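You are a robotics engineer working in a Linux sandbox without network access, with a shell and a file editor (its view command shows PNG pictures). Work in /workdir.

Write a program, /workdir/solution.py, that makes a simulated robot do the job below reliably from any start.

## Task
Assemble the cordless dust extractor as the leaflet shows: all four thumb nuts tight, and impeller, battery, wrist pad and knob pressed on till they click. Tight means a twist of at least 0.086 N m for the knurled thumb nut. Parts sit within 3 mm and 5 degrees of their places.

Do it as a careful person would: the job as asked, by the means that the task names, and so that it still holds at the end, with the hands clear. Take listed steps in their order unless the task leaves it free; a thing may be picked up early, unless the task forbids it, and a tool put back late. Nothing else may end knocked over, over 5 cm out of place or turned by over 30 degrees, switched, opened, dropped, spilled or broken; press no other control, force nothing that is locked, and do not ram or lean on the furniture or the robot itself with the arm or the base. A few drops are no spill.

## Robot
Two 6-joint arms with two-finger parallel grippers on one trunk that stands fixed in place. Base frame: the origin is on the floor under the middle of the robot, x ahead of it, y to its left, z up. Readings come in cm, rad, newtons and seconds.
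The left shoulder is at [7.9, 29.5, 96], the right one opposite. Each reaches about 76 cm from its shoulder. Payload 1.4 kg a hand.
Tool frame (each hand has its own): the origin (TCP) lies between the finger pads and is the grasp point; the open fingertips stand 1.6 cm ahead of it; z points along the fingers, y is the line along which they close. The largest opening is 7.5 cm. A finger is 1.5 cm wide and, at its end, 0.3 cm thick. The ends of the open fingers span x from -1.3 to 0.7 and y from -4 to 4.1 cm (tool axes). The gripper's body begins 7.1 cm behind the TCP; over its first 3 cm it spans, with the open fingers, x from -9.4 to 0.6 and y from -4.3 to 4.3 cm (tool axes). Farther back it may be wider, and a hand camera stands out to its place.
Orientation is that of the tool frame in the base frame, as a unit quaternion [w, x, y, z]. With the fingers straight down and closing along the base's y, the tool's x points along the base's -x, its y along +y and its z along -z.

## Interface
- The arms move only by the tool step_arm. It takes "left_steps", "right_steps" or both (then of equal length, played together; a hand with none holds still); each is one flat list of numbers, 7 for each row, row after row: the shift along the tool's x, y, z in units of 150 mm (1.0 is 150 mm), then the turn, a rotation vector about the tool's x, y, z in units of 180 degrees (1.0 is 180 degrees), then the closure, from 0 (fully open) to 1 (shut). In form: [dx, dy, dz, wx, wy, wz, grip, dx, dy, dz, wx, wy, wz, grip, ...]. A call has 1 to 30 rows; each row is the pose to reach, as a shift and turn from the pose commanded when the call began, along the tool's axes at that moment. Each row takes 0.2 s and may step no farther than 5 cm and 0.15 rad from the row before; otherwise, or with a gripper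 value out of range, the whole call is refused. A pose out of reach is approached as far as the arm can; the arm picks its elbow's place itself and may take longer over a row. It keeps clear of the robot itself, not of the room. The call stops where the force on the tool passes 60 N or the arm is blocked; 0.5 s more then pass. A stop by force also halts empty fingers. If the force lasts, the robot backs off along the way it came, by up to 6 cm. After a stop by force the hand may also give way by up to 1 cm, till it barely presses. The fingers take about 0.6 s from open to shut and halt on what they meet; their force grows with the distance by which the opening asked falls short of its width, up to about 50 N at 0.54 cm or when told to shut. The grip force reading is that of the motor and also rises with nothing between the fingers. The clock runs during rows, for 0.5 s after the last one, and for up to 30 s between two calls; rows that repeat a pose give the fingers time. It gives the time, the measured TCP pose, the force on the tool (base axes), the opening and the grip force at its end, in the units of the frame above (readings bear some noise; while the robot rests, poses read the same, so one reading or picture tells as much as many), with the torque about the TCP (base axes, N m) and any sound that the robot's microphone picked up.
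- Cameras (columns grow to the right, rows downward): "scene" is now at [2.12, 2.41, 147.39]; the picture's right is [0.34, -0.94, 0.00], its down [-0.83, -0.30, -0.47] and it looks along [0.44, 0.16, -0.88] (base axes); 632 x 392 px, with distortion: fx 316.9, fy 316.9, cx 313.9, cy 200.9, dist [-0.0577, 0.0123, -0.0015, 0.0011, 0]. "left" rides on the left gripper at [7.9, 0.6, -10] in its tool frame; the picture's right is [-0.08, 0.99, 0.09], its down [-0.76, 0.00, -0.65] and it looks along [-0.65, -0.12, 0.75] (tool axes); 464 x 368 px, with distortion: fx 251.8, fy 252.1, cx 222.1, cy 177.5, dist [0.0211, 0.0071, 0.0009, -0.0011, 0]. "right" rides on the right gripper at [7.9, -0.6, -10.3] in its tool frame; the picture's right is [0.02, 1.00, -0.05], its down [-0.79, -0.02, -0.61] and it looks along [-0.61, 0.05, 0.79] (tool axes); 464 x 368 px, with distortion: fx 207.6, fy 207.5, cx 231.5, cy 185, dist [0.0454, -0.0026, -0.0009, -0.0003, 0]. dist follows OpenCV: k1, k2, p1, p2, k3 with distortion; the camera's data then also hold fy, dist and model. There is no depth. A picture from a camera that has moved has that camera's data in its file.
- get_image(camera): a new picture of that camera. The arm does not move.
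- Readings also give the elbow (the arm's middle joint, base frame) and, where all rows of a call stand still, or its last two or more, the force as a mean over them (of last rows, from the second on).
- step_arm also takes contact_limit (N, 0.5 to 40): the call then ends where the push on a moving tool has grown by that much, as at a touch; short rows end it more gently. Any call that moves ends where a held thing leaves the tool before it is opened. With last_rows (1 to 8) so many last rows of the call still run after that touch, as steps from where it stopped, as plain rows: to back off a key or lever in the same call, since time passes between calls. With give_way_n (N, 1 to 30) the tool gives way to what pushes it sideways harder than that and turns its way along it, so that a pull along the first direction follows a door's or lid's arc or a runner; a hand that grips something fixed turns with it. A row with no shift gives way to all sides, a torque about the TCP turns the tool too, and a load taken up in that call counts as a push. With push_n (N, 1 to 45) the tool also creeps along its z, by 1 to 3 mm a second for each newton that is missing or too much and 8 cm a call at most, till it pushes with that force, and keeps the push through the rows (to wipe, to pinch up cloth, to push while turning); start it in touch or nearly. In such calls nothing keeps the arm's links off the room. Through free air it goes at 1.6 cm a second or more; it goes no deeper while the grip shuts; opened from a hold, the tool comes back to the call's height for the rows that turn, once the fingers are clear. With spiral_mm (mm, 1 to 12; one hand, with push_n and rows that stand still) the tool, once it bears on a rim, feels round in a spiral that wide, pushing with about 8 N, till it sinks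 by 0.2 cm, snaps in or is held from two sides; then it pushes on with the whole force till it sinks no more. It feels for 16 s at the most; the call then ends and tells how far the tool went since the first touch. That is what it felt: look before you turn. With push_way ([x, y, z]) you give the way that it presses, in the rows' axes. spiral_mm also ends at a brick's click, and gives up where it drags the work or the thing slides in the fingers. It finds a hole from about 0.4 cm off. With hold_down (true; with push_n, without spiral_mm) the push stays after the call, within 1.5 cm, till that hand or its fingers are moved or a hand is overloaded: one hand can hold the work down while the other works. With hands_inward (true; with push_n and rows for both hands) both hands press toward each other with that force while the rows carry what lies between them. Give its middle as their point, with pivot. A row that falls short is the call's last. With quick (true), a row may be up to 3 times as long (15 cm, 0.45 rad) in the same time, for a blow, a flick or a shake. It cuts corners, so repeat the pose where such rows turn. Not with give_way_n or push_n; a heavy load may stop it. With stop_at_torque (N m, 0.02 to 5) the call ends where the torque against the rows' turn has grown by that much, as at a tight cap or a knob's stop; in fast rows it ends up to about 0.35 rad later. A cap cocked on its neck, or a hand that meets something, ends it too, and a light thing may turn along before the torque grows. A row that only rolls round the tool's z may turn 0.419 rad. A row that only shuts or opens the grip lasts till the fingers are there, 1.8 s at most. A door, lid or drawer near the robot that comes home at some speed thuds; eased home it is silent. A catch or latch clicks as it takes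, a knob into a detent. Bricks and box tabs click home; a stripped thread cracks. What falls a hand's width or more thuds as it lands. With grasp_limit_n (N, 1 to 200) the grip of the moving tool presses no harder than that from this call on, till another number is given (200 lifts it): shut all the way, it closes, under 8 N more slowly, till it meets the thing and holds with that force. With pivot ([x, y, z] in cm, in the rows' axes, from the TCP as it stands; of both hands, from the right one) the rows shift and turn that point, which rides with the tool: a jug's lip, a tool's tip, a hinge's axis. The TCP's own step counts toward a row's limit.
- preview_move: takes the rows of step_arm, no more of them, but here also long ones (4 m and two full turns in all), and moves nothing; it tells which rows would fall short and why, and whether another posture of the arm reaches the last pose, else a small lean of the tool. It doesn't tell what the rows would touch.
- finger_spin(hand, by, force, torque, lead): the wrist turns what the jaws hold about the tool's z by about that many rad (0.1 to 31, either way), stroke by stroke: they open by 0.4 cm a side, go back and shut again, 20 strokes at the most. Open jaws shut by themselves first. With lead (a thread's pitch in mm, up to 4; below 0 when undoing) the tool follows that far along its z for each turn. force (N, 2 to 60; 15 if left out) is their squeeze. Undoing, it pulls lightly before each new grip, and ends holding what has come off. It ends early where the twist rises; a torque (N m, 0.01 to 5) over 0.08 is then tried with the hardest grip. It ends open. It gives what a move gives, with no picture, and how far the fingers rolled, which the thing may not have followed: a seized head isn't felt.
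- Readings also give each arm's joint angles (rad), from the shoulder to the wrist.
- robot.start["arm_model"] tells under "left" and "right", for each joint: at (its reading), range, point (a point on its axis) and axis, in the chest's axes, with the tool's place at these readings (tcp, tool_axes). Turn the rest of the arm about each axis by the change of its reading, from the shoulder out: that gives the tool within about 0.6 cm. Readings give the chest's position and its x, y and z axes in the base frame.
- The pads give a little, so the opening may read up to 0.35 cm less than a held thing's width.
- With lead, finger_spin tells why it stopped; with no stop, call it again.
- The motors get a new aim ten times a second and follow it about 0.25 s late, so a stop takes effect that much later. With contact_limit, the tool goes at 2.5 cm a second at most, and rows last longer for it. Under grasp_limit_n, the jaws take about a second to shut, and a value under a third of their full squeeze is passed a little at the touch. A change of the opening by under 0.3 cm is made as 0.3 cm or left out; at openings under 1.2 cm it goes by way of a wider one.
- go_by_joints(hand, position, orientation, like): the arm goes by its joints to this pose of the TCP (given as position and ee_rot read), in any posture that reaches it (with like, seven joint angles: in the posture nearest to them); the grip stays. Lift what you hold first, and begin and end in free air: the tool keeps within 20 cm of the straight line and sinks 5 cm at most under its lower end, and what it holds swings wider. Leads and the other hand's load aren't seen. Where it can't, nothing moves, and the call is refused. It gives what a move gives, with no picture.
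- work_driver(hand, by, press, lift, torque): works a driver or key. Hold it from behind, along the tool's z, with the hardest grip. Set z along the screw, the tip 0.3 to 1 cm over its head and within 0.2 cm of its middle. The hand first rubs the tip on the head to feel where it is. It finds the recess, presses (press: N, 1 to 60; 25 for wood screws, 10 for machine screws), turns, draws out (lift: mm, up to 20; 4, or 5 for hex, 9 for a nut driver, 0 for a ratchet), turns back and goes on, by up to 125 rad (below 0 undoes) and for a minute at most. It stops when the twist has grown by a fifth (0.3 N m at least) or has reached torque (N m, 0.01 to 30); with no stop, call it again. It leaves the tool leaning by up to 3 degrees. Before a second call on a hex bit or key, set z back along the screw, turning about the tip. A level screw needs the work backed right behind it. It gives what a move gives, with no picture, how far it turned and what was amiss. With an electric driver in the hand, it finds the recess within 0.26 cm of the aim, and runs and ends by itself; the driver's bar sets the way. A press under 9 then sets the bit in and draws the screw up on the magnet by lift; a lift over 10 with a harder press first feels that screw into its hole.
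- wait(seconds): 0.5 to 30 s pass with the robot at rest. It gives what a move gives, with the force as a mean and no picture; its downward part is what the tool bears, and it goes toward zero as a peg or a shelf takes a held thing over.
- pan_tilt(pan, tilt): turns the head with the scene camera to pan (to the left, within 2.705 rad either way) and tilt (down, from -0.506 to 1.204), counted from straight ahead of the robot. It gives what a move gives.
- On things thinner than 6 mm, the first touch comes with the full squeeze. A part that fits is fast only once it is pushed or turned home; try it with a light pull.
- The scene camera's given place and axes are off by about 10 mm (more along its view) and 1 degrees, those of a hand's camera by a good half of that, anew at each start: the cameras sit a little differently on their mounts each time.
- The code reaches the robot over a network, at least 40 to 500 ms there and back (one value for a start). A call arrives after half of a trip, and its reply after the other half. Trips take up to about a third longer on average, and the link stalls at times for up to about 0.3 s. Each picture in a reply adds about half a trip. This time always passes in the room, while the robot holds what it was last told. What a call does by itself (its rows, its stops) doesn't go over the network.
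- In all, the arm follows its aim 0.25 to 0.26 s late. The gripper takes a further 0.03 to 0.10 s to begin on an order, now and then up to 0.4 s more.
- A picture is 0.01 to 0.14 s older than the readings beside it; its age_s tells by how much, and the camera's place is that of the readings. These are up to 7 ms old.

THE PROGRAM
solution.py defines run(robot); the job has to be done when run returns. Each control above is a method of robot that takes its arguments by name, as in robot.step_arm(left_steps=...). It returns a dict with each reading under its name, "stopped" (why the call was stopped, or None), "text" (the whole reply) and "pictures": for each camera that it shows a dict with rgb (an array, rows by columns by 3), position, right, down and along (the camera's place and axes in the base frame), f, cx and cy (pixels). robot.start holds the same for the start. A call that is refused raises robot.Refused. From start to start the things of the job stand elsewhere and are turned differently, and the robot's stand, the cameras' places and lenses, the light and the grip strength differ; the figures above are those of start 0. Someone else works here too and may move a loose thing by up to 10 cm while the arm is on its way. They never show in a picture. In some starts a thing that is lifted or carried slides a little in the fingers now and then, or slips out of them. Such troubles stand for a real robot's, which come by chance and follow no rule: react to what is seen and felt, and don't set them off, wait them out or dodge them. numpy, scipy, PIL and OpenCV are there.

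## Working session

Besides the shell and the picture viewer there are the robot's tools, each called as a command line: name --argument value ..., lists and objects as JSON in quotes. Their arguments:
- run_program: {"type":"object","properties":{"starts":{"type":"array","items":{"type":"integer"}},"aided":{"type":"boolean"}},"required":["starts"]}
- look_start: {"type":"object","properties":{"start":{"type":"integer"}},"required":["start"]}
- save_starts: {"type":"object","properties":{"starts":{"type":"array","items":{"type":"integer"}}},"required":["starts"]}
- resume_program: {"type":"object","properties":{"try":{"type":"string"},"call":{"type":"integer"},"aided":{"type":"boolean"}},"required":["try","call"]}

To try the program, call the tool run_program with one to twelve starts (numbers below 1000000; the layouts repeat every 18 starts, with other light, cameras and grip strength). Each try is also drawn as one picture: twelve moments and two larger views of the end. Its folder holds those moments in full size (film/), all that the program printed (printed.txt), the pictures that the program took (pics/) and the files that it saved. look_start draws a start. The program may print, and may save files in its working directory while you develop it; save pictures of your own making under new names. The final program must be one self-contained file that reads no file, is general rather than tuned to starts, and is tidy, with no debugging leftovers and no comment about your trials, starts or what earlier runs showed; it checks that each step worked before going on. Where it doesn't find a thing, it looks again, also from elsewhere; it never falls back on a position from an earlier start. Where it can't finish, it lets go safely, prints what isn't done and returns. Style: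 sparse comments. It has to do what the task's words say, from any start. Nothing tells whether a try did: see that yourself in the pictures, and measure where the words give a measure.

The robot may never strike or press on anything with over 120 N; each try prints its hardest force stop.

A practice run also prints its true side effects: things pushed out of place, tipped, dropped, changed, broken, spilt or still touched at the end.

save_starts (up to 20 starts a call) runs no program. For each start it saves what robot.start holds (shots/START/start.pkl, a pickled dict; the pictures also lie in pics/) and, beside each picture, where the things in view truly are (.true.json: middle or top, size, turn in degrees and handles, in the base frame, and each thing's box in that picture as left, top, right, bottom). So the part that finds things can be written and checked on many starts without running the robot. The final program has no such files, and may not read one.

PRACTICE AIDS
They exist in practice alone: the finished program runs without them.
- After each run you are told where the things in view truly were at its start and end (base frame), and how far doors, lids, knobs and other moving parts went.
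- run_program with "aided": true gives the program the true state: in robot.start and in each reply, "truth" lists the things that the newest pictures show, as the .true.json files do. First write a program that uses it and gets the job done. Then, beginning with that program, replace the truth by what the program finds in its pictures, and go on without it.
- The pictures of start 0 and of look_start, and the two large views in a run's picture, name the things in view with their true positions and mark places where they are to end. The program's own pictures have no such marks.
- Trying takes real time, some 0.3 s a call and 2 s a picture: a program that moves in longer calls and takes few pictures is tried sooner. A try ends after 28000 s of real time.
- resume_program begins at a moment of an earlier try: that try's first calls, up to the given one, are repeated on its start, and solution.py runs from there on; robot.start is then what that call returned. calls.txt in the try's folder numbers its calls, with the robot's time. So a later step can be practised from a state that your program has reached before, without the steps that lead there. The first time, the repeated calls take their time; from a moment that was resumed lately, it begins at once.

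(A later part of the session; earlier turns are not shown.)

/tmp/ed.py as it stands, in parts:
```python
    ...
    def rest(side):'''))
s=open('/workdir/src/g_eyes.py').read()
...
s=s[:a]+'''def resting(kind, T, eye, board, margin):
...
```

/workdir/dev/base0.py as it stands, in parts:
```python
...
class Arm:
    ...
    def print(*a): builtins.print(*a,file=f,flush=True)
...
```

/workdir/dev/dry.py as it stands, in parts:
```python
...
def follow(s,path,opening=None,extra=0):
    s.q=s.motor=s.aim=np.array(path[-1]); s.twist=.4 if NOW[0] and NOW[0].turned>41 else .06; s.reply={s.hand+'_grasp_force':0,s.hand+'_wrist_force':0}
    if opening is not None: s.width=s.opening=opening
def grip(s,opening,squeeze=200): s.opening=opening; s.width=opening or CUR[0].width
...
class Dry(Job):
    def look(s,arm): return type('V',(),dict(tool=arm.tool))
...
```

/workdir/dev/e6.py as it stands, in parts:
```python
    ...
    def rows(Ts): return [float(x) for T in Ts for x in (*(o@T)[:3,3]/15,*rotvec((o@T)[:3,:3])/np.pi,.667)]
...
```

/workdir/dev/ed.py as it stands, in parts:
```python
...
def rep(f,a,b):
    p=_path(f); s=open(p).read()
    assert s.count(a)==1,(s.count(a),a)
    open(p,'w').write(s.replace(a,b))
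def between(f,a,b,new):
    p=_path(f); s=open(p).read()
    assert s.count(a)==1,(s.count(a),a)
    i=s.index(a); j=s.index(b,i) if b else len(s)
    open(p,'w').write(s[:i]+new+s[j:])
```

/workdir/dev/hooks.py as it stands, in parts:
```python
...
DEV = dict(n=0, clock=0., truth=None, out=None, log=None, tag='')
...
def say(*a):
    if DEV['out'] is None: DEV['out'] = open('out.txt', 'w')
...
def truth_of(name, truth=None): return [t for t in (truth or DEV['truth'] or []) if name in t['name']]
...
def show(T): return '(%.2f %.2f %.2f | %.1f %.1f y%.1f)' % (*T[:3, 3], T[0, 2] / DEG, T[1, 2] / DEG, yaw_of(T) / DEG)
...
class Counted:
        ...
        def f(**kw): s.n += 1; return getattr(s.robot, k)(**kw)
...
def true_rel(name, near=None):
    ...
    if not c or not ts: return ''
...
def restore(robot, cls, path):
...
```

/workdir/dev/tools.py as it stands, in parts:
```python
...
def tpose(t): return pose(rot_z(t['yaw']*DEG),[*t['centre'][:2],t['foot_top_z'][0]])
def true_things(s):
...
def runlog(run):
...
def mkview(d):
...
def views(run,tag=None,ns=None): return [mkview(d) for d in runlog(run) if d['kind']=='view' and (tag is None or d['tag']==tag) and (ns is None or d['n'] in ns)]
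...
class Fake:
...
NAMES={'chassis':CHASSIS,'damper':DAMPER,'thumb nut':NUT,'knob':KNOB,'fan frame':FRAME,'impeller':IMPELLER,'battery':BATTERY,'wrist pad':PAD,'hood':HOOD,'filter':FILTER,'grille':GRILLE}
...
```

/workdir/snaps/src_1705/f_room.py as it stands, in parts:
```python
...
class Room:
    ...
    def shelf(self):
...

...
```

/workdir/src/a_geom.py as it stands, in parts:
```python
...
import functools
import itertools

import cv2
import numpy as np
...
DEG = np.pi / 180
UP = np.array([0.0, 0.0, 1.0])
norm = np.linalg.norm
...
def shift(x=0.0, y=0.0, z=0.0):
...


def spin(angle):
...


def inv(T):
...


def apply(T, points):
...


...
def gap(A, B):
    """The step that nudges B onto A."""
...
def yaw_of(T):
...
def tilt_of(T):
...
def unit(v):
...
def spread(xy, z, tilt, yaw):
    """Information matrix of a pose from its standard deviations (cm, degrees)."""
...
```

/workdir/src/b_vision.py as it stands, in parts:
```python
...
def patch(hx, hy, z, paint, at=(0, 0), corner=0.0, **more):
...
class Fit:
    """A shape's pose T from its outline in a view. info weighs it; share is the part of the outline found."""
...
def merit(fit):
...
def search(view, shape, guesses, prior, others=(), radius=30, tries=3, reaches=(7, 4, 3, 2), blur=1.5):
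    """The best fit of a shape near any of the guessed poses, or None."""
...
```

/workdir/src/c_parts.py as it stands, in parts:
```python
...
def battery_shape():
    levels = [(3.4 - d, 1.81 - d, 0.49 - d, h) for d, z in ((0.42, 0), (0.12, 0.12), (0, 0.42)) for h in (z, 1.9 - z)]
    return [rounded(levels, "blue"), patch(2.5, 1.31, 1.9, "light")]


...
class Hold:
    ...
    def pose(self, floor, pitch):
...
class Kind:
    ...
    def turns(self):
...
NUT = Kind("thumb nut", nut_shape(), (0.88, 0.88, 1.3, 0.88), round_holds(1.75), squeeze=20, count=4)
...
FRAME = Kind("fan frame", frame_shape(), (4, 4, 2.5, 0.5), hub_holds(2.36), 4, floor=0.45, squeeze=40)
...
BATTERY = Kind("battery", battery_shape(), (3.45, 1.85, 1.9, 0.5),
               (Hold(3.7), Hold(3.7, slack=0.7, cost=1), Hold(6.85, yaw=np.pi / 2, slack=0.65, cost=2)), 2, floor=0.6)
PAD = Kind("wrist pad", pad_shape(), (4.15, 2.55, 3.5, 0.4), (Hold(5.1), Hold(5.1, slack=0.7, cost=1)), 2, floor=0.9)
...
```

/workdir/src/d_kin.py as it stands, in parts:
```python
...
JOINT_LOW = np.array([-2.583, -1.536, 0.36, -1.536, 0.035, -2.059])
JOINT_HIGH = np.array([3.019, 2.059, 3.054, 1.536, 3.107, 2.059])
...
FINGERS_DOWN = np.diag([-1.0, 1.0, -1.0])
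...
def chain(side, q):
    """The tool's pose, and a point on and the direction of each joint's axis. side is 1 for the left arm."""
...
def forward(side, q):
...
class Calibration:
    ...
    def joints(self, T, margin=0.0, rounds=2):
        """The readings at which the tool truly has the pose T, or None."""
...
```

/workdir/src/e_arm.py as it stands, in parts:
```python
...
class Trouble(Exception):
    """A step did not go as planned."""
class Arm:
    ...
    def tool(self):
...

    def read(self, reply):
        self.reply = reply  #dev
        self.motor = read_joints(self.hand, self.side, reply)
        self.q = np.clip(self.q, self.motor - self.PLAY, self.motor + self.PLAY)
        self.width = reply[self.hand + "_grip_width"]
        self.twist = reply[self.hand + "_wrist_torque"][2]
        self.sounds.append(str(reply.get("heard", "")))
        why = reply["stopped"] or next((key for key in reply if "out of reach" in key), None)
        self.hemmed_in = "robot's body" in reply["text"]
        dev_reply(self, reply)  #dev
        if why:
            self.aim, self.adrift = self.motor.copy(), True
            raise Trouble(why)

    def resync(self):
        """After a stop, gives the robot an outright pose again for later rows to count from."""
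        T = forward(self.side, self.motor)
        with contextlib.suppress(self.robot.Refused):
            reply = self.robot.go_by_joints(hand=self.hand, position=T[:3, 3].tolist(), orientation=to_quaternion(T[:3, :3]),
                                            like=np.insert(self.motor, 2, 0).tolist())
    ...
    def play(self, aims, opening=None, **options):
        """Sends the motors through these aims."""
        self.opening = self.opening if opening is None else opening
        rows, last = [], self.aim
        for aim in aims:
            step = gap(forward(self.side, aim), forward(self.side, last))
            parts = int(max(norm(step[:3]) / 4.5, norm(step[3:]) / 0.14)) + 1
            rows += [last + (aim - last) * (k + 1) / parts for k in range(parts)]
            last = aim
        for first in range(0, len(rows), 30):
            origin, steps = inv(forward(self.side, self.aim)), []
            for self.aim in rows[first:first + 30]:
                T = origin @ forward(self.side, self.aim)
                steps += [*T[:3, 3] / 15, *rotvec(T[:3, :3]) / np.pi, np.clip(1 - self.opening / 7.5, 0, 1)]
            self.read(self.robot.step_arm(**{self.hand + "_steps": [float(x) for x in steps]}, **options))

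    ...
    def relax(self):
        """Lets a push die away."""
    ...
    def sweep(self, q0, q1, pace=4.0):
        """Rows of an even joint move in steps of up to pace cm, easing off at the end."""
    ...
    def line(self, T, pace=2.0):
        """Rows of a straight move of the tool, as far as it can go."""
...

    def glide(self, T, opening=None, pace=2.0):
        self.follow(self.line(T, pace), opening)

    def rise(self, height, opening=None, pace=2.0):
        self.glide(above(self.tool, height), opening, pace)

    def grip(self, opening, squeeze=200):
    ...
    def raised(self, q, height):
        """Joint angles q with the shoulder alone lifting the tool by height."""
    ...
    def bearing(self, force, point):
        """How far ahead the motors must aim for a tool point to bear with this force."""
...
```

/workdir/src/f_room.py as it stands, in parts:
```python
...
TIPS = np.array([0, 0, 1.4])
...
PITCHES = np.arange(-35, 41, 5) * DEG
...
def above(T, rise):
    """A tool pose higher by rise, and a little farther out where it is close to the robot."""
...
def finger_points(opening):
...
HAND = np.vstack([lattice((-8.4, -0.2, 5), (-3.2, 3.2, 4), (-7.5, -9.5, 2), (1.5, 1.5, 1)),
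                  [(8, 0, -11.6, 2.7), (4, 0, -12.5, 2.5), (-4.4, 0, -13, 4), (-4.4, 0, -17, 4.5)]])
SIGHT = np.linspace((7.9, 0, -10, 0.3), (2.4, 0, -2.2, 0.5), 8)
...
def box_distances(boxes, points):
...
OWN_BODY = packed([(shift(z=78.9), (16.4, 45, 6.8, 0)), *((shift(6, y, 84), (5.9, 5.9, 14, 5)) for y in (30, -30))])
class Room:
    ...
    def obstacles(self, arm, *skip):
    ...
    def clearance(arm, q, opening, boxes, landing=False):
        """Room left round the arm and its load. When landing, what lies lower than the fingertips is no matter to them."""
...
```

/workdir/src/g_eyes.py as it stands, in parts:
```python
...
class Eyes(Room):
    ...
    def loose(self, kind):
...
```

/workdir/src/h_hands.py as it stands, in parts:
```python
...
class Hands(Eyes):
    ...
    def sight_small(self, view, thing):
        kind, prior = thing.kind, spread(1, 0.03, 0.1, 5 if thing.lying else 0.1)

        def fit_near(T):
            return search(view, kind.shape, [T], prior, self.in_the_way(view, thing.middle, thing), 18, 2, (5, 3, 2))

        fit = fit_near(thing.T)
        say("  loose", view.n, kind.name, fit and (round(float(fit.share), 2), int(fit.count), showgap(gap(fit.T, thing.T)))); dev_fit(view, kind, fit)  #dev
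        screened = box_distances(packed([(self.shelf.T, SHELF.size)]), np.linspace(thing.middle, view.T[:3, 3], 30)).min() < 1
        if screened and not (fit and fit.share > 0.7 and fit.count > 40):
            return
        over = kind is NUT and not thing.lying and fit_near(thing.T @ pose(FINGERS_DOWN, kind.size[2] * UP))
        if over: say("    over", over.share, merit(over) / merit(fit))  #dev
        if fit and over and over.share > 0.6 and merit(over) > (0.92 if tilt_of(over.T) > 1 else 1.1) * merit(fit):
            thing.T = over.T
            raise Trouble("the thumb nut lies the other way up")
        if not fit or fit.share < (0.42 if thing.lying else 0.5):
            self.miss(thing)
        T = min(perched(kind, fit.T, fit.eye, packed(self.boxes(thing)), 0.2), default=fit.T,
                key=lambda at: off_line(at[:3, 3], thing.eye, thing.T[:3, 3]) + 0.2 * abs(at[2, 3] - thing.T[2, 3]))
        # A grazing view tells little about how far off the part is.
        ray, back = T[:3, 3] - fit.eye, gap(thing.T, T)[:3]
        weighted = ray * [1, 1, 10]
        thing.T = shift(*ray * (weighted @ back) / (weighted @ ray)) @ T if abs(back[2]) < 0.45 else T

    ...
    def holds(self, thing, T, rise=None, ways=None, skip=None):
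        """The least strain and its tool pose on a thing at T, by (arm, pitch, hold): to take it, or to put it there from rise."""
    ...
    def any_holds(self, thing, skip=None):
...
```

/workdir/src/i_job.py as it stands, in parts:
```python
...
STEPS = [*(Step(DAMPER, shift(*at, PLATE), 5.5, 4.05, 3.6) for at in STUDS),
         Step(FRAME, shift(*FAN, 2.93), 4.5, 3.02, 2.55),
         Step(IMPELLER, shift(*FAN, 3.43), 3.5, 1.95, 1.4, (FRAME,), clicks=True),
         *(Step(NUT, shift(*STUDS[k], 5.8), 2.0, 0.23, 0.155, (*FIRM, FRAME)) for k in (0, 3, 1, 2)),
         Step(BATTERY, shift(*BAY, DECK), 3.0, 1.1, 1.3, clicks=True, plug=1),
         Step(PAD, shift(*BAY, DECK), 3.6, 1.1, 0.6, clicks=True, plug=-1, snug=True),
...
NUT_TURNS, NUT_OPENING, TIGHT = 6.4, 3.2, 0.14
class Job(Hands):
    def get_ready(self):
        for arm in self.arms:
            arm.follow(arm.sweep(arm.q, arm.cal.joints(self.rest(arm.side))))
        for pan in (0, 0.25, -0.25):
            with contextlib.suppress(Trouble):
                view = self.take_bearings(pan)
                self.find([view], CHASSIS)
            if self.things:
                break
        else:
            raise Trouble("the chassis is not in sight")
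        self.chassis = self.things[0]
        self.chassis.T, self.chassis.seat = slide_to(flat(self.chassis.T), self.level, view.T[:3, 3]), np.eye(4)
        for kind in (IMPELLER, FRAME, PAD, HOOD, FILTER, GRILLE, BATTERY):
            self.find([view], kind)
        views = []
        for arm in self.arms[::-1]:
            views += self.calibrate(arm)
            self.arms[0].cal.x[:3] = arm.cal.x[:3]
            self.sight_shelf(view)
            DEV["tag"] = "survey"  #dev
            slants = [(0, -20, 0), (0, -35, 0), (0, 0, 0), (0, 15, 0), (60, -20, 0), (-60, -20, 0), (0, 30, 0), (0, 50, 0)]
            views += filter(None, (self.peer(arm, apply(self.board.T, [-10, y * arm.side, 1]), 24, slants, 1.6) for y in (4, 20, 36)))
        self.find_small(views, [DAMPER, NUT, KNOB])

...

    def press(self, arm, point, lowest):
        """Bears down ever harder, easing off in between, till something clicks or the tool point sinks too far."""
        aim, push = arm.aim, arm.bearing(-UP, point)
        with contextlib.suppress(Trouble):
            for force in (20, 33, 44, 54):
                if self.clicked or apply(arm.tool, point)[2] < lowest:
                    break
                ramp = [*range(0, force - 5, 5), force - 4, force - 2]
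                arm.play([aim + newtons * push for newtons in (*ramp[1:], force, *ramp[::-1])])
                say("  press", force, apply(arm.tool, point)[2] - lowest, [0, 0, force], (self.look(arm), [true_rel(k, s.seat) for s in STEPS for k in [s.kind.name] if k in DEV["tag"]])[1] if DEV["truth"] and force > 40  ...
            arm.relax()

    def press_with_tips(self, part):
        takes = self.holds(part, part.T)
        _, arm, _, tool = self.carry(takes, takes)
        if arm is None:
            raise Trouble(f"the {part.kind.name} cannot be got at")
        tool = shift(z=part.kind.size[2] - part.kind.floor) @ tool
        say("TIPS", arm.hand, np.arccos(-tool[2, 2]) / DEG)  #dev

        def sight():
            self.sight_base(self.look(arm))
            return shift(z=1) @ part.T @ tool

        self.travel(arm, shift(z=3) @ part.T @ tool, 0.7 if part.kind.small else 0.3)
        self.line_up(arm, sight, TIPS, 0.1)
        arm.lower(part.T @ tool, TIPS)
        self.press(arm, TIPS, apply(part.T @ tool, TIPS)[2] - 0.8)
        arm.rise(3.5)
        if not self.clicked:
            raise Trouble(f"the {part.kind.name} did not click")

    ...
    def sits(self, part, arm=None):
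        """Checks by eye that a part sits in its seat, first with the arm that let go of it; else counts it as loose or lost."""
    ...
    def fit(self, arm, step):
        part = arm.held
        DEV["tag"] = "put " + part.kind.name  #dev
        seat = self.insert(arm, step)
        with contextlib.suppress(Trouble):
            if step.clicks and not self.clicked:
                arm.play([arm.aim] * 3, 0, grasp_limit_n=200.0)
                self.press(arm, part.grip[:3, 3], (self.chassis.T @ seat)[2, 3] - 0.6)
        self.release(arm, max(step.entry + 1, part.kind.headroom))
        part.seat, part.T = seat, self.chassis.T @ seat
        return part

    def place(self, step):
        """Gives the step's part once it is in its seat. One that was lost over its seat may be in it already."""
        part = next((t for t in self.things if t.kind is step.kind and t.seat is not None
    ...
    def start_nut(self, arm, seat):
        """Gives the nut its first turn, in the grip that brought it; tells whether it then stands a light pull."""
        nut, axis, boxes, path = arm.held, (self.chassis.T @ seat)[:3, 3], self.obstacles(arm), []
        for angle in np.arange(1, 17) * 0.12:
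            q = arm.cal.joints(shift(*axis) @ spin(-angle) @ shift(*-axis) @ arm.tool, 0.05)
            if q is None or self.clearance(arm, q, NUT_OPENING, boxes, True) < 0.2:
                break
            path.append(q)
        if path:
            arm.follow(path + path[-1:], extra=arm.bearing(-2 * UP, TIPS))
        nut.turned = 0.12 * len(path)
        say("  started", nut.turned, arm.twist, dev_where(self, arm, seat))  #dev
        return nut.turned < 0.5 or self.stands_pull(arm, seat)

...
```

```bash
cd /workdir && cat > dev/relerr2.py <<'E'
import sys; A=sys.argv[1:]; exec(open('/workdir/dev/tools.py').read())
R={}
for run in sorted(os.path.basename(p) for pat in A for p in glob.glob('/workdir/runs/'+pat)):
    try: L=runlog(run)
    except Exception: continue
    F={}
    for d in L:
        if d['kind']=='fit': F.setdefault(d['n'],{})[d['name']]=d['T']
    per={}
    for d in L:
        if d['kind']=='view' and d['tag'].startswith('put ') and d['truth'] and 'tool' in d:
            name=d['tag'][4:]; f=F.get(d['n'],{}); k=NAMES[name]
            if name in f and 'chassis' in f and k in (BATTERY,PAD,FRAME) and len(per.get(name,[]))<3:
                c=truth_of('chassis',d['truth']); t=truth_of(name,d['truth'])
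                if not c or not t or d['width']>k.holds[0].width+0.3: continue
                C=tpose(c[0]); v=mkview(d); T=f[name]; out=[]
                for it in range(2):
                    tr=apply(inv(C),t[0]['centre']); es=apply(inv(f['chassis'])@T,[0,0,k.size[2]/2])
                    e=f['chassis'][:3,:3]@(tr-es); fw=unit(-d['tool'][:3,0]*[1,1,0])
                    out+=[e@fw,e[2]]
                    T=Fit(v,k.shape,T,spread(.5,.4,1,2),[v.fingers],(4,2,2,2)).T
                per.setdefault(name,[]).append(out)
    for n,v in per.items(): R.setdefault(n,[]).append(np.array(v[-1])*10)
for n,M in R.items():
    M=np.array(M); print(n,len(M),'mean',M.mean(0).round(1),'sd',M.std(0).round(1))
print([t for t in true_things(0) if t['name'].split()[-1] in ('battery','pad','frame') or 'battery' in t['name']])
E
time python3 dev/relerr2.py '029*' '033*' '034*'
```

```text
fan frame 25 mean [ 0.6 -1.   0.2 -0.8] sd [0.7 0.6 0.6 0.6]
battery 18 mean [ 1.3 -1.5  1.4 -1.6] sd [0.8 0.6 0.8 0.6]
wrist pad 18 mean [ 0.9 -0.8  0.9 -0.8] sd [0.6 0.3 0.6 0.4]
[{'name': 'fan frame', 'centre': [57.2, 20.5, 76.2], 'size': [8.1, 8.1, 2.5], 'yaw': -74.0, 'tilt': 0, 'foot_top_z': [75.0, 77.5], 'box': [226, 174, 284, 222]}, {'name': 'battery pack', 'centre': [30.8, 32.4, 75.0], 'size': [6.9, 3.7, 1.9], 'yaw': 108.0, 'tilt': 0, 'foot_top_z': [74.1, 76.0], 'box': [346, -22, 437, 47]}, {'name': 'wrist pad', 'centre': [35.0, -22.4, 76.4], 'size': [8.3, 5.1, 3.5], 'yaw': 82.0, 'tilt': 10, 'foot_top_z': [74.1, 78.7], 'box': [-26, 49, -11, 90]}]
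real	0m8.672s
user	0m8.397s
sys	0m0.305s
```

```bash
cd /workdir && cp -r src snaps/src_2015 && cat dev/ed.py && head -20 src/a_geom.py && cat > /tmp/e.py <<'E'
exec(open('/workdir/dev/ed.py').read())
rep('c_parts','[(3.4 - d, 1.81 - d, 0.49 - d, h)','[(3.445 - d, 1.835 - d, 0.49 - d, h)')
rep('c_parts','patch(2.5, 1.31, 1.9, "light")','patch(2.53, 1.33, 1.9, "light")')
rep('e_arm','''    def read(self, reply):
''','''    def read(self, reply, aims=()):
''')
rep('e_arm','''        why = reply["stopped"] or next((key for key in reply if "out of reach" in key), None)
''','''        why = reply["stopped"] or next((f"{key}: {reply[key]}" for key in reply if "out of reach" in key), None)
''')
rep('e_arm','''            self.aim, self.adrift = self.motor.copy(), True
            raise Trouble(why)
''','''            self.aim, self.adrift = self.motor.copy(), True
            short = aims and not reply["stopped"] and re.search(r"row (\\d+):.*?short by ([\\d.]+) cm", why)
            if short:  # unlike a stop, this leaves the motors pressing
                before, row = aims[int(short[1]) - 1:][:2]
                length = norm(gap(forward(self.side, row), forward(self.side, before))[:3])
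                self.aim = row + (before - row) * float(short[2]) / max(length, float(short[2]), 0.01)
            raise Trouble(why)
''')
rep('e_arm','''            origin, steps = inv(forward(self.side, self.aim)), []
            for self.aim in rows[first:first + 30]:
''','''            origin, aims, steps = inv(forward(self.side, self.aim)), [self.aim, *rows[first:first + 30]], []
            for self.aim in aims[1:]:
''')
rep('e_arm','''[float(x) for x in steps]}, **options))''','''[float(x) for x in steps]}, **options), aims)''')
between('i_job','    def press(self, arm, point, lowest):','    def press_with_tips','''    def press(self, arm, point, home):
        """Bears down ever harder, easing off in between, till something clicks or the tool point is far off the height home."""
        aim, push = arm.aim, arm.bearing(-UP, point)
        with contextlib.suppress(Trouble):
            for force in (20, 33, 44, 54):
                ramp = [*range(0, force - 5, 5), force - 4, force - 2]
                arm.play([aim + newtons * push for newtons in (*ramp[1:], force, *ramp[::-1])])
                say("  press", force, apply(arm.tool, point)[2] - home, (self.look(arm), [true_rel(k, s.seat) for s in STEPS for k in [s.kind.name] if k in DEV["tag"]])[1] if DEV["truth"] and force > 40 else "")  #dev
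                if self.clicked or not -0.6 < apply(arm.tool, point)[2] - home < (0.8 if force < 30 else 0.5):
                    break
        arm.relax()

''')
rep('i_job','''        self.press(arm, TIPS, apply(part.T @ tool, TIPS)[2] - 0.8)
''','''        self.press(arm, TIPS, apply(part.T @ tool, TIPS)[2])
''')
rep('i_job','''        with contextlib.suppress(Trouble):
            if step.clicks and not self.clicked:
                arm.play([arm.aim] * 3, 0, grasp_limit_n=200.0)
                self.press(arm, part.grip[:3, 3], (self.chassis.T @ seat)[2, 3] - 0.6)
''','''        if step.clicks and not self.clicked:
            arm.play([arm.aim] * 3, 0, grasp_limit_n=200.0)
            self.press(arm, part.grip[:3, 3], (self.chassis.T @ seat)[2, 3])
''')
rep('i_job','''        try:
            if step.clicks and not self.clicked:
                self.press_with_tips(part)
        finally:
            seated = self.sits(part, self.active)
        if not seated:
            raise Trouble(f"the {step.kind.name} does not sit in its place")
        return part
''','''        if not self.sits(part, self.active):
            raise Trouble(f"the {step.kind.name} does not sit in its place")
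        if step.clicks and not self.clicked:
            self.press_with_tips(part)
            return self.place(step)
        return part
''')
rep('a_geom','import itertools\n','import itertools\nimport re\n')
E
python3 /tmp/e.py; grep -n "def press" -A14 src/i_job.py | head -20;  W=200 dev/lg 034_start90 590 700 "line_up|PECK|GAUGE|PULL|started|CONFIRM|TROUB|!!|gripped|blind"
```

```text
def _path(f): return '/workdir/' + (f if '/' in f else f'src/{f}.py')
def rep(f,a,b):
    p=_path(f); s=open(p).read()
    assert s.count(a)==1,(s.count(a),a)
    open(p,'w').write(s.replace(a,b))
def between(f,a,b,new):
    p=_path(f); s=open(p).read()
    assert s.count(a)==1,(s.count(a),a)
    i=s.index(a); j=s.index(b,i) if b else len(s)
    open(p,'w').write(s[:i]+new+s[j:])
"""Assembles the cordless dust extractor. Lengths are in cm, poses are 4x4 matrices."""
import contextlib
import copy
import dataclasses
import functools
import itertools

import cv2
import numpy as np
from scipy.spatial import ConvexHull

DEG = np.pi / 180
UP = np.array([0.0, 0.0, 1.0])
norm = np.linalg.norm


# ---------------------------------------------------------------- geometry

def rot(vector):
    return cv2.Rodrigues(np.asarray(vector, float))[0]
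205:    def press(self, arm, point, home):
206-        """Bears down ever harder, easing off in between, till something clicks or the tool point is far off the height home."""
207-        aim, push = arm.aim, arm.bearing(-UP, point)
208-        with contextlib.suppress(Trouble):
209-            for force in (20, 33, 44, 54):
210-                ramp = [*range(0, force - 5, 5), force - 4, force - 2]
211-                arm.play([aim + newtons * push for newtons in (*ramp[1:], force, *ramp[::-1])])
212-                say("  press", force, apply(arm.tool, point)[2] - home, (self.look(arm), [true_rel(k, s.seat) for s in STEPS for k in [s.kind.name] if k in DEV["tag"]])[1] if DEV["truth"] and force > 40 else "")  #dev
213-                if self.clicked or not -0.6 < apply(arm.tool, point)[2] - home < (0.8 if force < 30 else 0.5):
214-                    break
215-        arm.relax()
216-
217:    def press_with_tips(self, part):
218-        takes = self.holds(part, part.T)
219-        _, arm, _, tool = self.carry(takes, takes)
220-        if arm is None:
221-            raise Trouble(f"the {part.kind.name} cannot be got at")
222-        tool = shift(z=part.kind.size[2] - part.kind.floor) @ tool
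223-        say("TIPS", arm.hand, np.arccos(-tool[2, 2]) / DEG)  #dev
224-
 591.7 line_up [0.1 -1.1 0 | 0.1 0.8 0.2] height 0.57 elbow 2.28
 596.5 gripped 1.7 18.4 [0.1 -0.8 0.1 | -0.2 0 -0.1]
 602.5 line_up [1.7 5.6 0 | 0.8 -1.7 -0.5] height 1.89 elbow 1.09
 607.2 line_up [1.3 0.2 0 | 0 0.1 -0.0] height 0.76 elbow 1.13
 610.7 line_up [0.6 -0.3 0 | -0.1 0.2 -0.0] height 0.81 elbow 1.13
 614.2 GAUGE [-3.8 -2.0 -0.3 | 0.2 0 -0.0] [-3.5 -2.5 0 | 0.2 0 -0.0] TRUE(-4.9 -2.2 -1.3 y-111 t0) [ 0.43 -0.74 -0.52]
 617.5 line_up [4.1 -2.2 0 | 0 0.1 -0.0] height 0.21 elbow 1.13
 626.0 line_up [-1.0 0.2 0 | 0.1 0.1 -0.0] height 0.91 elbow 1.11
 639.1 line_up [0.7 1.3 0 | 0.3 -0.2 -0.0] height 0.83 elbow 1.11
 648.4 line_up [-0.8 0.2 0 | 0.1 0.1 -0.0] height 0.91 elbow 1.11
 653.9 blind [0.9 0 0.0 | -0.2 -0.2 0.0]
 653.9 PECK 0 height 0.1 [0.7 0 1.0 | -0.1 -0.2 0.1] TRUE(-0.5 0.1 0 y-108 t0)
 658.9 started 1.08 0.03 TRUE(-0.5 0.1 0 y-169 t0)
 661.1 PULL 111 [-2.0 -0.5 6.9 | 0.3 0.2 -0.4] 0.81 0.05 TRUE(0.3 -1.1 6.0 y-168 t2) [2]
 666.4 CONFIRM 112 nut (0.96, 112, 0.37, 0.1) TRUE(1.2 -0.8 0 y-165 t0)
 675.2 CONFIRM 113 nut (0.11, 10, 0.77, 0.0) TRUE(-16.5 5.9 72.0 y-30 t22)
 675.2 CONFIRM 114 nut (0.29, 33, 1.23, 0.0) TRUE(-16.5 5.9 72.0 y-30 t22)
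 675.2 TROUBLE the nut does not sit in its place
```

```bash
cd /workdir && dev/rp 034_start90 653 676; dev/lg 034_start90 660 676 "travel|base"; cat > /tmp/q.py <<'E'
exec(open('/workdir/dev/tools.py').read())
print(JOINT_LOW,JOINT_HIGH)
for d in runlog('034_start90'):
    if d['kind']=='reply' and 653<=d['clock']<=672: print(d['clock'],d['q'])
E
python3 /tmp/q.py; dev/multi 034 90:110,111,112,113 size=460 cols=4
```

```text
653.9 a-m 0 50 -1 1 0 0 F -4 -2 3 w 1.7 18.1 (51.97 3.42 82.44 | 23.1 18.2 y37.5) 
658.9 a-m 7 40 -13 42 16 24 F -5 -5 2 w 1.7 17.9 (51.85 3.76 82.43 | 27.1 -11.6 y-24.2) 
661.1 a-m 3 -31 5 -21 5 -11 F -7 -7 -6 w 1.7 17.7 (51.65 3.72 83.12 | 26.8 -11.5 y-24.0) 
663.8 a-m 2 27 2 -3 0 -2 F -7 -6 0 w 1.67 17.7 (51.58 3.52 82.45 | 26.3 -12.0 y-26.6) 
665.3 a-m 2 -12 7 0 0 0 F 4 4 0 w 2.58 0.0 (51.63 3.43 82.02 | 26.1 -12.2 y-27.6) 
666.4 a-m 2 -3 -16 23 -2 -2 F 8 5 1 w 2.58 0.0 (51.77 3.53 81.54 | 26.3 -12.0 y-26.7) 
670.5 a-m 2 -81 -7 7 -83 -3 F 10 4 -7 w 1.84 16.7 (46.78 -1.22 86.26 | 10.5 12.0 y106.4) 
675.2 a-m 8 -38 -18 -17 19 -16 F 1 0 -1 w 1.67 9.3 (48.43 -0.31 90.26 | 21.2 7.0 y-42.6) 
 666.4 base 112 0.82 18 [-0.5 -1.3 0.3 | 0 0 -0.1]
 666.4 travel right (46.89 0.85 89.70 | 12.3 17.9 y118.3) short 0 ends 0.1 7.24
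 670.5 travel right (48.32 -0.60 89.86 | 20.8 6.2 y-46.1) short 0 ends 4.72 7.6
 675.2 base 113 0.19 42 [-7.3 -10.3 0 | 0 0.0 -6.2]
 675.2 base 114 0.25 113 [-27.6 -7.5 -0.1 | 0 0 -3.3]
[-2.58 -1.54  0.36 -1.54  0.04 -2.06] [3.02 2.06 3.05 1.54 3.11 2.06]
653.9 [ 0.61  0.94  1.12  0.52  1.5  -0.09]
658.9 [0.7  1.24 0.49 1.1  2.01 0.98]
661.1 [0.7  1.23 0.49 1.12 2.   0.99]
663.8 [0.69 1.24 0.49 1.12 2.   0.99]
665.3 [0.69 1.25 0.48 1.12 2.   0.99]
666.4 [0.69 1.26 0.49 1.1  2.   0.99]
670.5 [0.51 0.83 1.13 0.89 1.43 0.64]
```

View /workdir/v/a.png

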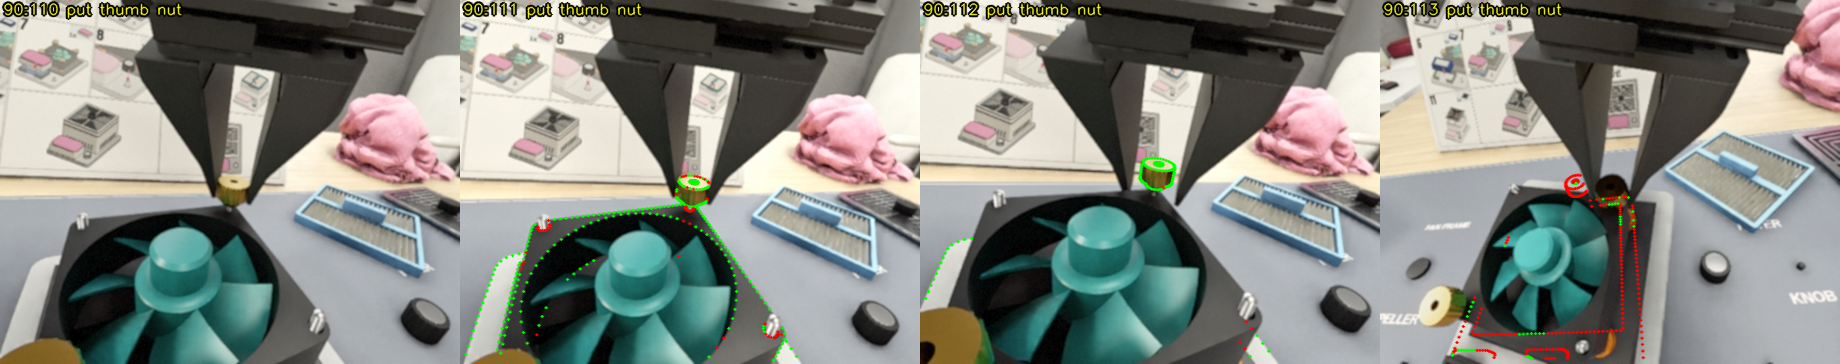

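```bash
cd /workdir && cat > /tmp/e.py <<'E'
exec(open('/workdir/dev/ed.py').read())
rep('e_arm','''        self.glide(above(self.tool, height), opening, pace)
''','''        """Goes straight up; where the arm is too short for that, the shoulder does the rest."""
        goal = above(self.tool, height)
        path = self.line(goal, pace)
        lacking = goal[2, 3] - self.cal.tool(path[-1])[2, 3]
        if lacking > 0.3:
            path += self.sweep(path[-1], self.raised(path[-1], lacking), pace)
        self.follow(path)
''')
rep('e_arm','def rise(self, height, opening=None, pace=2.0):','def rise(self, height, pace=2.0):')
rep('e_arm','''    def glide(self, T, opening=None, pace=2.0):
        self.follow(self.line(T, pace), opening)
''','''    def glide(self, T, pace):
        self.follow(self.line(T, pace))
''')
rep('e_arm','''        """Sends the motors through these aims."""
        self.opening = self.opening if opening is None else opening
''','''        """Sends the motors through these aims; the fingers move toward the end."""
''')
rep('e_arm','''            for self.aim in aims[1:]:
''','''            for row, self.aim in enumerate(aims[1:], first):
                self.opening = self.opening if opening is None or row < len(rows) - 7 else opening
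''')
rep('i_job','''            q = arm.cal.joints(shift(*axis) @ spin(-angle) @ shift(*-axis) @ arm.tool, 0.05)
            if q is None or self.clearance(arm, q, NUT_OPENING, boxes, True) < 0.2:
''','''            T = shift(*axis) @ spin(-angle) @ shift(*-axis) @ arm.tool
            q = arm.cal.joints(T, 0.05)
            if q is None or arm.cal.joints(above(T, 3), 0.05) is None or self.clearance(arm, q, NUT_OPENING, boxes, True) < 0.2:
''')
rep('h_hands','(0.92 if tilt_of(over.T) > 1 else 1.1) * merit(fit)','(1.02 if tilt_of(over.T) > 1 else 1.1) * merit(fit)')
E
python3 /tmp/e.py; grep -n "glide(\|rise(" src/*.py | cut -c1-170; grep -h "    over" runs/034*/out.txt | awk '{printf "%s ",$4}' | tr ' ' '\n' | sort -n | tail -22 | tr '\n' ' '; echo;  W=170 dev/lg 034_start99 730 1000 "plan|PICK|STAND|SET|small|TROUB|SEEK|stock"
```

```text
src/e_arm.py:121:    def glide(self, T, pace):
src/e_arm.py:124:    def rise(self, height, pace=2.0):
src/e_arm.py:170:            self.rise(2 - self.height(goal, point), pace=1.0)
src/e_arm.py:172:            self.glide(shift(z=min(self.height(goal, point), 2.8) - height) @ start, pace=1.0)
src/e_arm.py:173:        self.glide(start, pace=0.7)
src/h_hands.py:199:            arm.glide(shift(z=0.1) @ goal, pace=0.25)
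src/h_hands.py:220:        arm.rise(thing.kind.headroom)
src/h_hands.py:228:        arm.rise(rise)
src/h_hands.py:243:        arm.glide(shift(z=0.8) @ goal, pace=1.0)
src/h_hands.py:375:        arm.glide(shift(z=0.8) @ goal, pace=1.0)
src/h_hands.py:380:        arm.rise(SPOT.headroom)
src/h_hands.py:414:        arm.rise(handle.kind.headroom)
src/i_job.py:93:                arm.rise(5.5)
src/i_job.py:233:        arm.rise(3.5)
src/i_job.py:390:        arm.glide(sight(), pace=1.0)
src/i_job.py:398:                    arm.rise(2.5)
0.67 0.67 0.68 0.68 0.69 0.69 0.69 0.69 0.69 0.72 0.73 0.75 0.77 0.78 0.84 0.85 0.9 0.95 0.98 1.59 3.66 4.45 
 738.5 plan inf 1.66
 738.5 TROUBLE the nut cannot be got at
 763.4 stock chassis 0.89 815 [1.5 1.3 0.3 | -0.1 -0.3 0.3]
 763.4 stock wrist pad 0.8 181 [0.1 -0.1 0 | 0 0 -0.6]
 763.4 stock hood 0.85 388 [0.0 -0.2 0 | -0.1 0 0.0]
 763.4 stock filter 0.94 351 [0.1 -0.1 -0.1 | 0.1 -0.1 0.0]
 763.4 stock grille 0.75 283 [0.1 -0.1 0 | -0.1 -0.1 -0.0]
 763.4 stock battery 1.0 187 [0 0 0.1 | 0 0 -0.1]
 763.4 plan inf 1.66
 763.4 STAND UP 30.42 90.05 [351.66 -10. 90. -10. ]
 763.4 PICK nut right (24.01 4.23 73.56 | -56.7 8.3 y171.7) pitch 10.0 1
 792.1 SET DOWN nut (28.02 0.87 74.46 | 0 -57.3 y-90.0)
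 805.2 SEEK nut [27.81 -0.1 74.18]
 814.4 small nut 0.46 0.88 (27.80 0.70 74.46 | -0.3 -57.3 y-90.3) True
 814.4 small nut 0.17 0.75 (33.54 6.08 75.31 | 1.0 39.1 y88.5) True
 814.4 small nut 0.09 0.85 (44.77 8.95 73.91 | -33.4 -20.3 y-148.8) True
 814.4 small nut 0.06 0.67 (33.06 4.76 75.86 | -13.9 55.6 y104.1) True
 814.4 plan inf 1.66
 814.4 STAND UP 8.87 90.05 [ 89.65 40. 90. -35. ]
 814.4 PICK nut right (27.80 0.70 74.46 | -0.3 -57.3 y-90.3) pitch 40.0 1
 851.0 SET DOWN nut (26.21 -12.23 73.05 | 0.6 -14.7 y-89.9)
 864.1 SEEK nut [ 25.85 -12.88 74.18]
 873.8 small nut 0.64 1.0 (25.82 -12.71 73.58 | 0 0 y0.1) True
 873.8 small nut 0.24 0.76 (31.21 1.17 75.31 | 38.7 -5.4 y-8.1) True
 873.8 small nut 0.19 0.71 (45.21 -12.55 75.33 | 38.3 -42.6 y-48.1) True
 873.8 small nut 0.16 0.67 (44.38 -10.01 75.77 | 0 0 y-45.7) True
 873.8 small nut 0.1 0.72 (37.35 -13.76 75.30 | 40.0 -41.0 y-45.7) True
 873.8 plan 3.24 1.66
 873.8 PICK nut left (25.82 -12.71 73.58 | 0 0 y0.1) pitch 20.01 0.0
 970.4 plan inf 1.53
 970.4 TROUBLE the nut cannot be got at
 998.9 stock chassis 0.9 836 [-1.2 2.9 0.1 | -0.1 -0.1 0.4]
 998.9 stock wrist pad 0.84 191 [0.1 0 0.0 | 0 0 -0.2]
 998.9 stock hood 0.87 397 [0 -0.3 0 | -0.2 0 -0.0]
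 998.9 stock filter 0.95 354 [0.1 -0.1 -0.1 | 0.1 -0.1 0.1]
 998.9 stock grille 0.75 281 [0.1 -0.1 0.1 | -0.1 -0.1 -0.0]
 998.9 stock battery 1.0 187 [-0.1 -0.1 0.1 | 0 0 -0.1]
 998.9 plan inf 1.53
 998.9 TROUBLE the nut cannot be got at
 998.9 stock chassis 0.89 817 [-1.4 3.0 0.1 | -0.2 -0.1 0.4]
 998.9 stock wrist pad 0.81 183 [0.0 0 0 | 0 -0.1 -0.5]
 998.9 stock hood 0.86 391 [0.1 -0.2 0 | -0.1 0 -0.0]
 998.9 stock filter 0.94 352 [0.2 -0.1 -0.1 | 0.1 -0.1 0.1]
 998.9 stock grille 0.76 285 [0.1 -0.1 0.1 | -0.1 -0.1 -0.0]
 998.9 stock battery 1.0 187 [-0.1 -0.1 0.1 | 0 0 -0.0]
 998.9 plan inf 1.53
 998.9 TROUBLE the nut cannot be got at
 998.9 stock chassis 0.89 815 [-1.4 3.0 0.1 | -0.2 -0.2 0.4]
 998.9 stock wrist pad 0.8 181 [0.2 -0.1 0 | 0 0 -0.5]
 998.9 stock hood 0.87 395 [0.0 -0.2 0 | -0.1 0 -0.0]
 998.9 stock filter 0.95 353 [0.2 -0.1 -0.1 | 0.1 -0.1 0.0]
 998.9 stock grille 0.75 283 [0.1 -0.1 0 | -0.1 -0.1 0.0]
 998.9 stock battery 1.0 187 [-0.1 -0.1 0.1 | 0 0 -0.1]
 998.9 plan inf 1.53
 998.9 TROUBLE the nut cannot be got at
 998.9 stock chassis 0.89 818 [-1.4 3.0 0.1 | -0.2 -0.1 0.4]
 998.9 stock wrist pad 0.81 183 [0.1 0 0 | 0 0 -0.4]
 998.9 stock hood 0.84 384 [0.0 -0.2 0 | -0.1 0 0.0]
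 998.9 stock filter 0.95 353 [0.2 -0.1 -0.1 | 0.1 -0.1 0.0]
 998.9 stock grille 0.75 281 [0.1 -0.1 0.1 | -0.1 -0.1 -0.0]
 998.9 stock battery 1.0 187 [-0.1 0 0.1 | 0 0 -0.1]
 998.9 plan inf 1.53
 998.9 TROUBLE the nut cannot be got at
 998.9 stock chassis 0.89 817 [-1.4 3.0 0.1 | -0.2 -0.1 0.4]
 998.9 stock wrist pad 0.8 181 [0.2 -0.2 0 | 0 0 -0.7]
 998.9 stock hood 0.85 389 [0.0 -0.3 0 | -0.1 0 -0.0]
 998.9 stock filter 0.95 353 [0.2 -0.1 -0.1 | 0.1 -0.1 0.0]
 998.9 stock grille 0.75 283 [0.1 -0.1 0.1 | -0.1 -0.1 -0.0]
 998.9 stock battery 1.0 187 [-0.1 0 0.1 | 0 0 -0.0]
 998.9 plan inf 1.53
 998.9 TROUBLE the nut cannot be got at
```

```bash
cd /workdir && sed -i 's/(1.02 if tilt_of(over.T) > 1 else 1.1)/(0.97 if tilt_of(over.T) > 1 else 1.1)/' src/h_hands.py && cat > /tmp/q.py <<'E'
exec(open('/workdir/dev/tools.py').read())
import collections
for cp in ('034_start99/cp_s09','033_start81/cp_s06'):
    H=restore(Fake(),Job,cp)
    print(cp,'board',show(H.board.T),'shelf',show(H.shelf.T),[a.cal.x[:3] for a in H.arms])
    for t in H.things:
        if t.seat is None: print('  ',t.kind.name,show(t.T),apply(inv(H.board.T),t.middle).round(1))
    nut=min(H.loose(NUT),key=lambda t:t.T[0,3])
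    o=H.any_holds(nut); print(len(o),[(a.hand,round(p/DEG),h.lift,h.lean,h.x,round(v[0],1)) for (a,p,h),v in o.items()][:8])
v=views('034_start99',ns=[0])[0]
print([(t['name'],t['centre'],t['tilt']) for t in v.truth if 'nut' in t['name'] or 'chassis' in t['name']])
print([(t['name'],t['centre'],t['tilt']) for t in true_things(9) if 'nut' in t['name'] or 'chassis' in t['name']])
E
python3 /tmp/q.py; grep -h "small thumb nut" runs/034_start99/out.txt | head -6; dev/lg 033_start81 0 3000 "PICK.*nut" | head -5
```

```text
034_start99/cp_s09 board (39.13 1.54 72.68 | 0.0 0.0 y-3.6) shelf (0.83 -0.12 77.51 | 0.0 -0.0 y-0.0) [array([-0.36, -0.39, -1.27]), array([ 0.85,  0.15, -1.71])]
   wrist pad (31.35 -26.32 73.59 | -0.2 0.1 y-6.9) [ -6.  -28.3   2.7]
   hood (49.30 33.55 73.59 | -0.2 0.4 y14.4) [ 8.2 32.6  5.1]
   filter (44.54 -15.25 73.53 | -0.2 -0.4 y37.5) [  6.4 -16.4   1.9]
   grille (44.72 -31.78 73.61 | -0.3 0.2 y1.7) [  7.6 -32.9   2. ]
   battery (23.35 37.54 72.71 | -0.1 -0.1 y59.5) [-18.  35.   1.]
   knob (34.16 -11.30 73.58 | -0.0 0.0 y-0.3) [ -4.2 -13.1   1.7]
   thumb nut (18.21 -28.66 72.68 | 0.0 -0.0 y0.2) [-19.  -31.4   0.7]
0 []
033_start81/cp_s06 board (38.76 1.34 73.36 | 0.0 0.0 y-3.3) shelf (-0.02 -0.34 78.01 | 0.0 0.0 y0.0) [array([-0.64, -0.64, -0.95]), array([ 0.6 , -0.04, -1.03])]
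   wrist pad (31.14 -26.55 74.29 | -0.2 0.1 y-7.3) [ -6.  -28.3   2.7]
   hood (48.84 33.34 74.28 | -0.3 0.6 y14.3) [ 8.2 32.6  5.1]
   filter (44.28 -15.42 74.21 | -0.1 -0.2 y37.8) [  6.5 -16.4   2. ]
   grille (44.51 -31.94 74.28 | -0.6 0.0 y2.3) [  7.7 -32.9   2. ]
   battery (22.92 37.30 73.38 | -0.0 -0.1 y59.8) [-17.9  35.    1. ]
   knob (33.88 -11.51 74.26 | 0.0 -0.1 y0.0) [ -4.1 -13.1   1.7]
   thumb nut (31.12 -18.91 74.26 | -0.0 0.0 y-0.1) [ -6.4 -20.7   1.6]
   thumb nut (17.70 -28.89 73.36 | 0.0 -0.0 y0.2) [-19.3 -31.4   0.7]
   thumb nut (24.10 -34.93 74.26 | -0.0 0.0 y-0.0) [-12.5 -37.1   1.6]
   thumb nut (23.60 3.97 74.24 | -57.3 1.2 y178.8) [-15.9   1.7   0.9]
0 []
[('extractor chassis', [39.8, 0.8, 78.0], 0), ('knurled thumb nut', [22.5, 4.3, 75.0], 90), ('knurled thumb nut', [23.7, -34.8, 75.7], 0), ('knurled thumb nut', [30.6, -19.1, 75.7], 0)]
[('extractor chassis', [39.8, 0.8, 78.0], 0), ('knurled thumb nut', [22.4, 5.3, 75.0], 90), ('knurled thumb nut', [23.7, -34.8, 75.7], 0), ('knurled thumb nut', [30.6, -19.1, 75.7], 0)]
 102.1   small thumb nut 0.6 0.92 (31.68 -18.79 73.58 | -0.0 0.0 y0.1) True
 102.1   small thumb nut 0.57 0.99 (18.21 -28.66 72.68 | 0.0 -0.0 y0.2) True
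 102.1   small thumb nut 0.46 0.82 (24.52 -34.73 73.58 | -0.0 -0.0 y0.0) True
 102.1   small thumb nut 0.29 0.76 (24.01 4.23 73.56 | -56.7 8.3 y171.7) True
 814.4   small thumb nut 0.46 0.88 (27.80 0.70 74.46 | -0.3 -57.3 y-90.3) True
 814.4   small thumb nut 0.17 0.75 (33.54 6.08 75.31 | 1.0 39.1 y88.5) True
 441.8 PICK nut right (31.12 -18.91 74.26 | 0 0 y-0.1) pitch 15.0 0.0
 769.6 PICK nut right (24.10 -34.93 74.26 | 0 0 y-0.0) pitch 25.01 0.0
 878.5 PICK nut right (46.02 3.90 79.96 | 10.8 -37.6 y-74.0) pitch 20.0 1
1027.7 PICK nut right (17.70 -28.89 73.36 | 0 0 y0.2) pitch 30.07 0.0
1175.7 PICK nut left (32.10 -6.67 74.40 | 0.6 0.9 y150.0) pitch 20.46 0.0
```

```bash
cd /workdir && cat > dev/why.py <<'E'
import collections
def why(H,thing,hold,arms=None,pitches=None,top=10):
    out=[];C=collections.Counter()
    for arm in arms or H.arms:
        boxes=H.obstacles(arm,thing)
        for pitch in (PITCHES if pitches is None else pitches):
            for tool in thing.kind.turns@hold.pose(thing.kind.floor,pitch):
                T=thing.T@tool;q=arm.cal.joints(T,0.08)
                if q is None: C['ik']+=1;continue
                hi=arm.cal.joints(above(T,thing.kind.headroom),0.055)
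                if hi is None: C['ik high']+=1;continue
                r=[]
                for qq in (q,hi):
                    TT,(told,joints,_)=arm.cal.tool(qq),chain(arm.side,qq);f=finger_points(round(hold.opening,1))
                    d=lambda B,P,R=0:(box_distances(B,P)-R).min(1)
                    for n,x in (('hand',d(boxes,apply(TT,HAND[:,:3]),HAND[:,3])),('sight',d(boxes,apply(TT,SIGHT[:,:3]),SIGHT[:,3])),('fore',d(boxes,np.linspace(joints[2],joints[3],6),5)),('ownH',d(OWN_BODY,apply(told,HAND[:,:3]),HAND[:,3])),('ownF',d(OWN_BODY,apply(told,f))),('fing',np.r_[9,d(boxes,apply(TT,f))[1:]])):
                        r.append((round(x.min(),2),n,int(x.argmin()-len(x)),'hi' if qq is hi else 'lo'))
                out.append((min(r),arm.hand,round(pitch/DEG),round(yaw_of(T@pose(FINGERS_DOWN))/DEG),sorted(r)[1]))
    print(dict(C))
    for o in sorted(out)[::-1][:top]: print('  ',*[str(x).replace('np.float64','') for x in o])
E
cat > /tmp/q.py <<'E'
exec(open('/workdir/dev/tools.py').read());exec(open('/workdir/dev/why.py').read())
for cp in ('034_start99/cp_s09','033_start81/cp_s08'):
    H=restore(Fake(),Job,cp)
    nut=min(H.loose(NUT),key=lambda t:t.T[0,3])
    why(H,nut,NUT.holds[1],top=5); why(H,nut,NUT.holds[2],top=3);why(H,nut,NUT.holds[1],pitches=np.array([45,50,55,60,-40,-45,-50])*DEG,top=5)
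E
python3 /tmp/q.py; diff <(grep -n "OWN_BODY =\|^SHELF\|^HAND\|^SIGHT" -A1 snaps/src_1705/*.py | cut -d: -f3-) <(grep -n "OWN_BODY =\|^SHELF\|^HAND\|^SIGHT" -A1 src/*.py| cut -d: -f3-)
```

```text
{'ik': 580, 'ik high': 3}
   ((-0.02), 'fing', -44, 'lo') right -35 -30 ((0.01), 'ownF', -3, 'hi')
   ((-0.04), 'sight', -2, 'lo') right -30 -30 ((0.0), 'ownF', -3, 'hi')
   ((-0.1), 'ownF', -3, 'hi') right -35 -45 ((-0.02), 'fing', -44, 'lo')
   ((-0.15), 'ownF', -3, 'hi') right -30 -45 ((-0.14), 'ownF', -3, 'lo')
   ((-0.44), 'sight', -2, 'lo') right -25 -45 ((-0.43), 'ownF', -3, 'lo')
{'ik': 592, 'ik high': 1}
   ((-0.02), 'fing', -44, 'lo') right -35 -30 ((0.01), 'ownF', -3, 'hi')
   ((-0.16), 'ownF', -3, 'lo') right -35 -45 ((-0.1), 'ownF', -3, 'hi')
   ((-0.31), 'sight', -2, 'lo') right -30 -30 ((0.0), 'ownF', -3, 'hi')
{'ik': 233, 'ik high': 4}
   ((-0.46), 'hand', -44, 'lo') right -40 -30 ((-0.38), 'fing', -44, 'lo')
   ((-0.46), 'hand', -44, 'lo') right -40 -45 ((-0.38), 'fing', -44, 'lo')
   ((-0.64), 'ownH', -3, 'lo') right -40 60 ((-0.5), 'ownF', -3, 'lo')
   ((-0.73), 'hand', -45, 'lo') right -45 -60 ((-0.49), 'ownF', -3, 'lo')
   ((-0.75), 'ownH', -3, 'lo') right -40 -60 ((-0.73), 'ownF', -3, 'lo')
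{'ik': 539, 'ik high': 1}
   ((-4.69), 'ownH', -3, 'lo') right -25 -1 ((-4.41), 'hand', -2, 'lo')
   ((-4.75), 'hand', -2, 'lo') right -25 8 ((-4.71), 'ownH', -3, 'hi')
   ((-4.75), 'hand', -2, 'lo') right -25 -11 ((-4.7), 'ownH', -3, 'lo')
   ((-4.77), 'hand', -2, 'hi') left -30 7 ((-4.68), 'ownH', -3, 'hi')
   ((-4.78), 'ownH', -3, 'lo') left -25 -1 ((-4.41), 'hand', -2, 'lo')
{'ik': 542}
   ((-4.51), 'ownH', -3, 'hi') left -30 -1 ((-4.48), 'hand', -2, 'hi')
   ((-4.55), 'ownH', -3, 'hi') left -30 -10 ((-4.5), 'ownH', -3, 'lo')
   ((-4.73), 'ownH', -3, 'lo') left -30 7 ((-4.38), 'hand', -2, 'hi')
{'ik': 247, 'ik high': 2}
   ((-4.52), 'ownH', -3, 'lo') left -40 -1 ((-4.47), 'ownH', -3, 'hi')
   ((-4.57), 'hand', -2, 'hi') left -40 -8 ((-4.53), 'ownH', -3, 'hi')
   ((-4.59), 'ownH', -3, 'lo') right -40 -8 ((-4.57), 'hand', -2, 'hi')
   ((-4.72), 'hand', -2, 'hi') right 60 179 ((-4.56), 'ownH', -3, 'lo')
   ((-4.74), 'ownH', -3, 'hi') left -45 11 ((-4.63), 'hand', -2, 'hi')
2c2,5
< snaps/src_1705/c_parts.py-185-
---
> src/c_parts.py-186-
> --
> SHELF_HEIGHT = 79
> src/f_room.py-5-PITCHES = np.arange(-35, 41, 5) * DEG
5c8
< snaps/src_1705/f_room.py-34-                  [(8, 0, -11.6, 2.7), (4, 0, -12.5, 2.5), (-4.4, 0, -13, 4), (-4.4, 0, -17, 4.5)]])
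---
> src/f_room.py-35-                  [(8, 0, -11.6, 2.7), (4, 0, -12.5, 2.5), (-4.4, 0, -13, 4), (-4.4, 0, -17, 4.5)]])
7c10
< snaps/src_1705/f_room.py-36-
---
> src/f_room.py-37-
10c13
< snaps/src_1705/f_room.py-58-
---
> src/f_room.py-59-
13c16
< snaps/src_1705/h_hands.py-5-PLAIN_SIGHT = 100
---
> src/h_hands.py-5-PLAIN_SIGHT = 100
```

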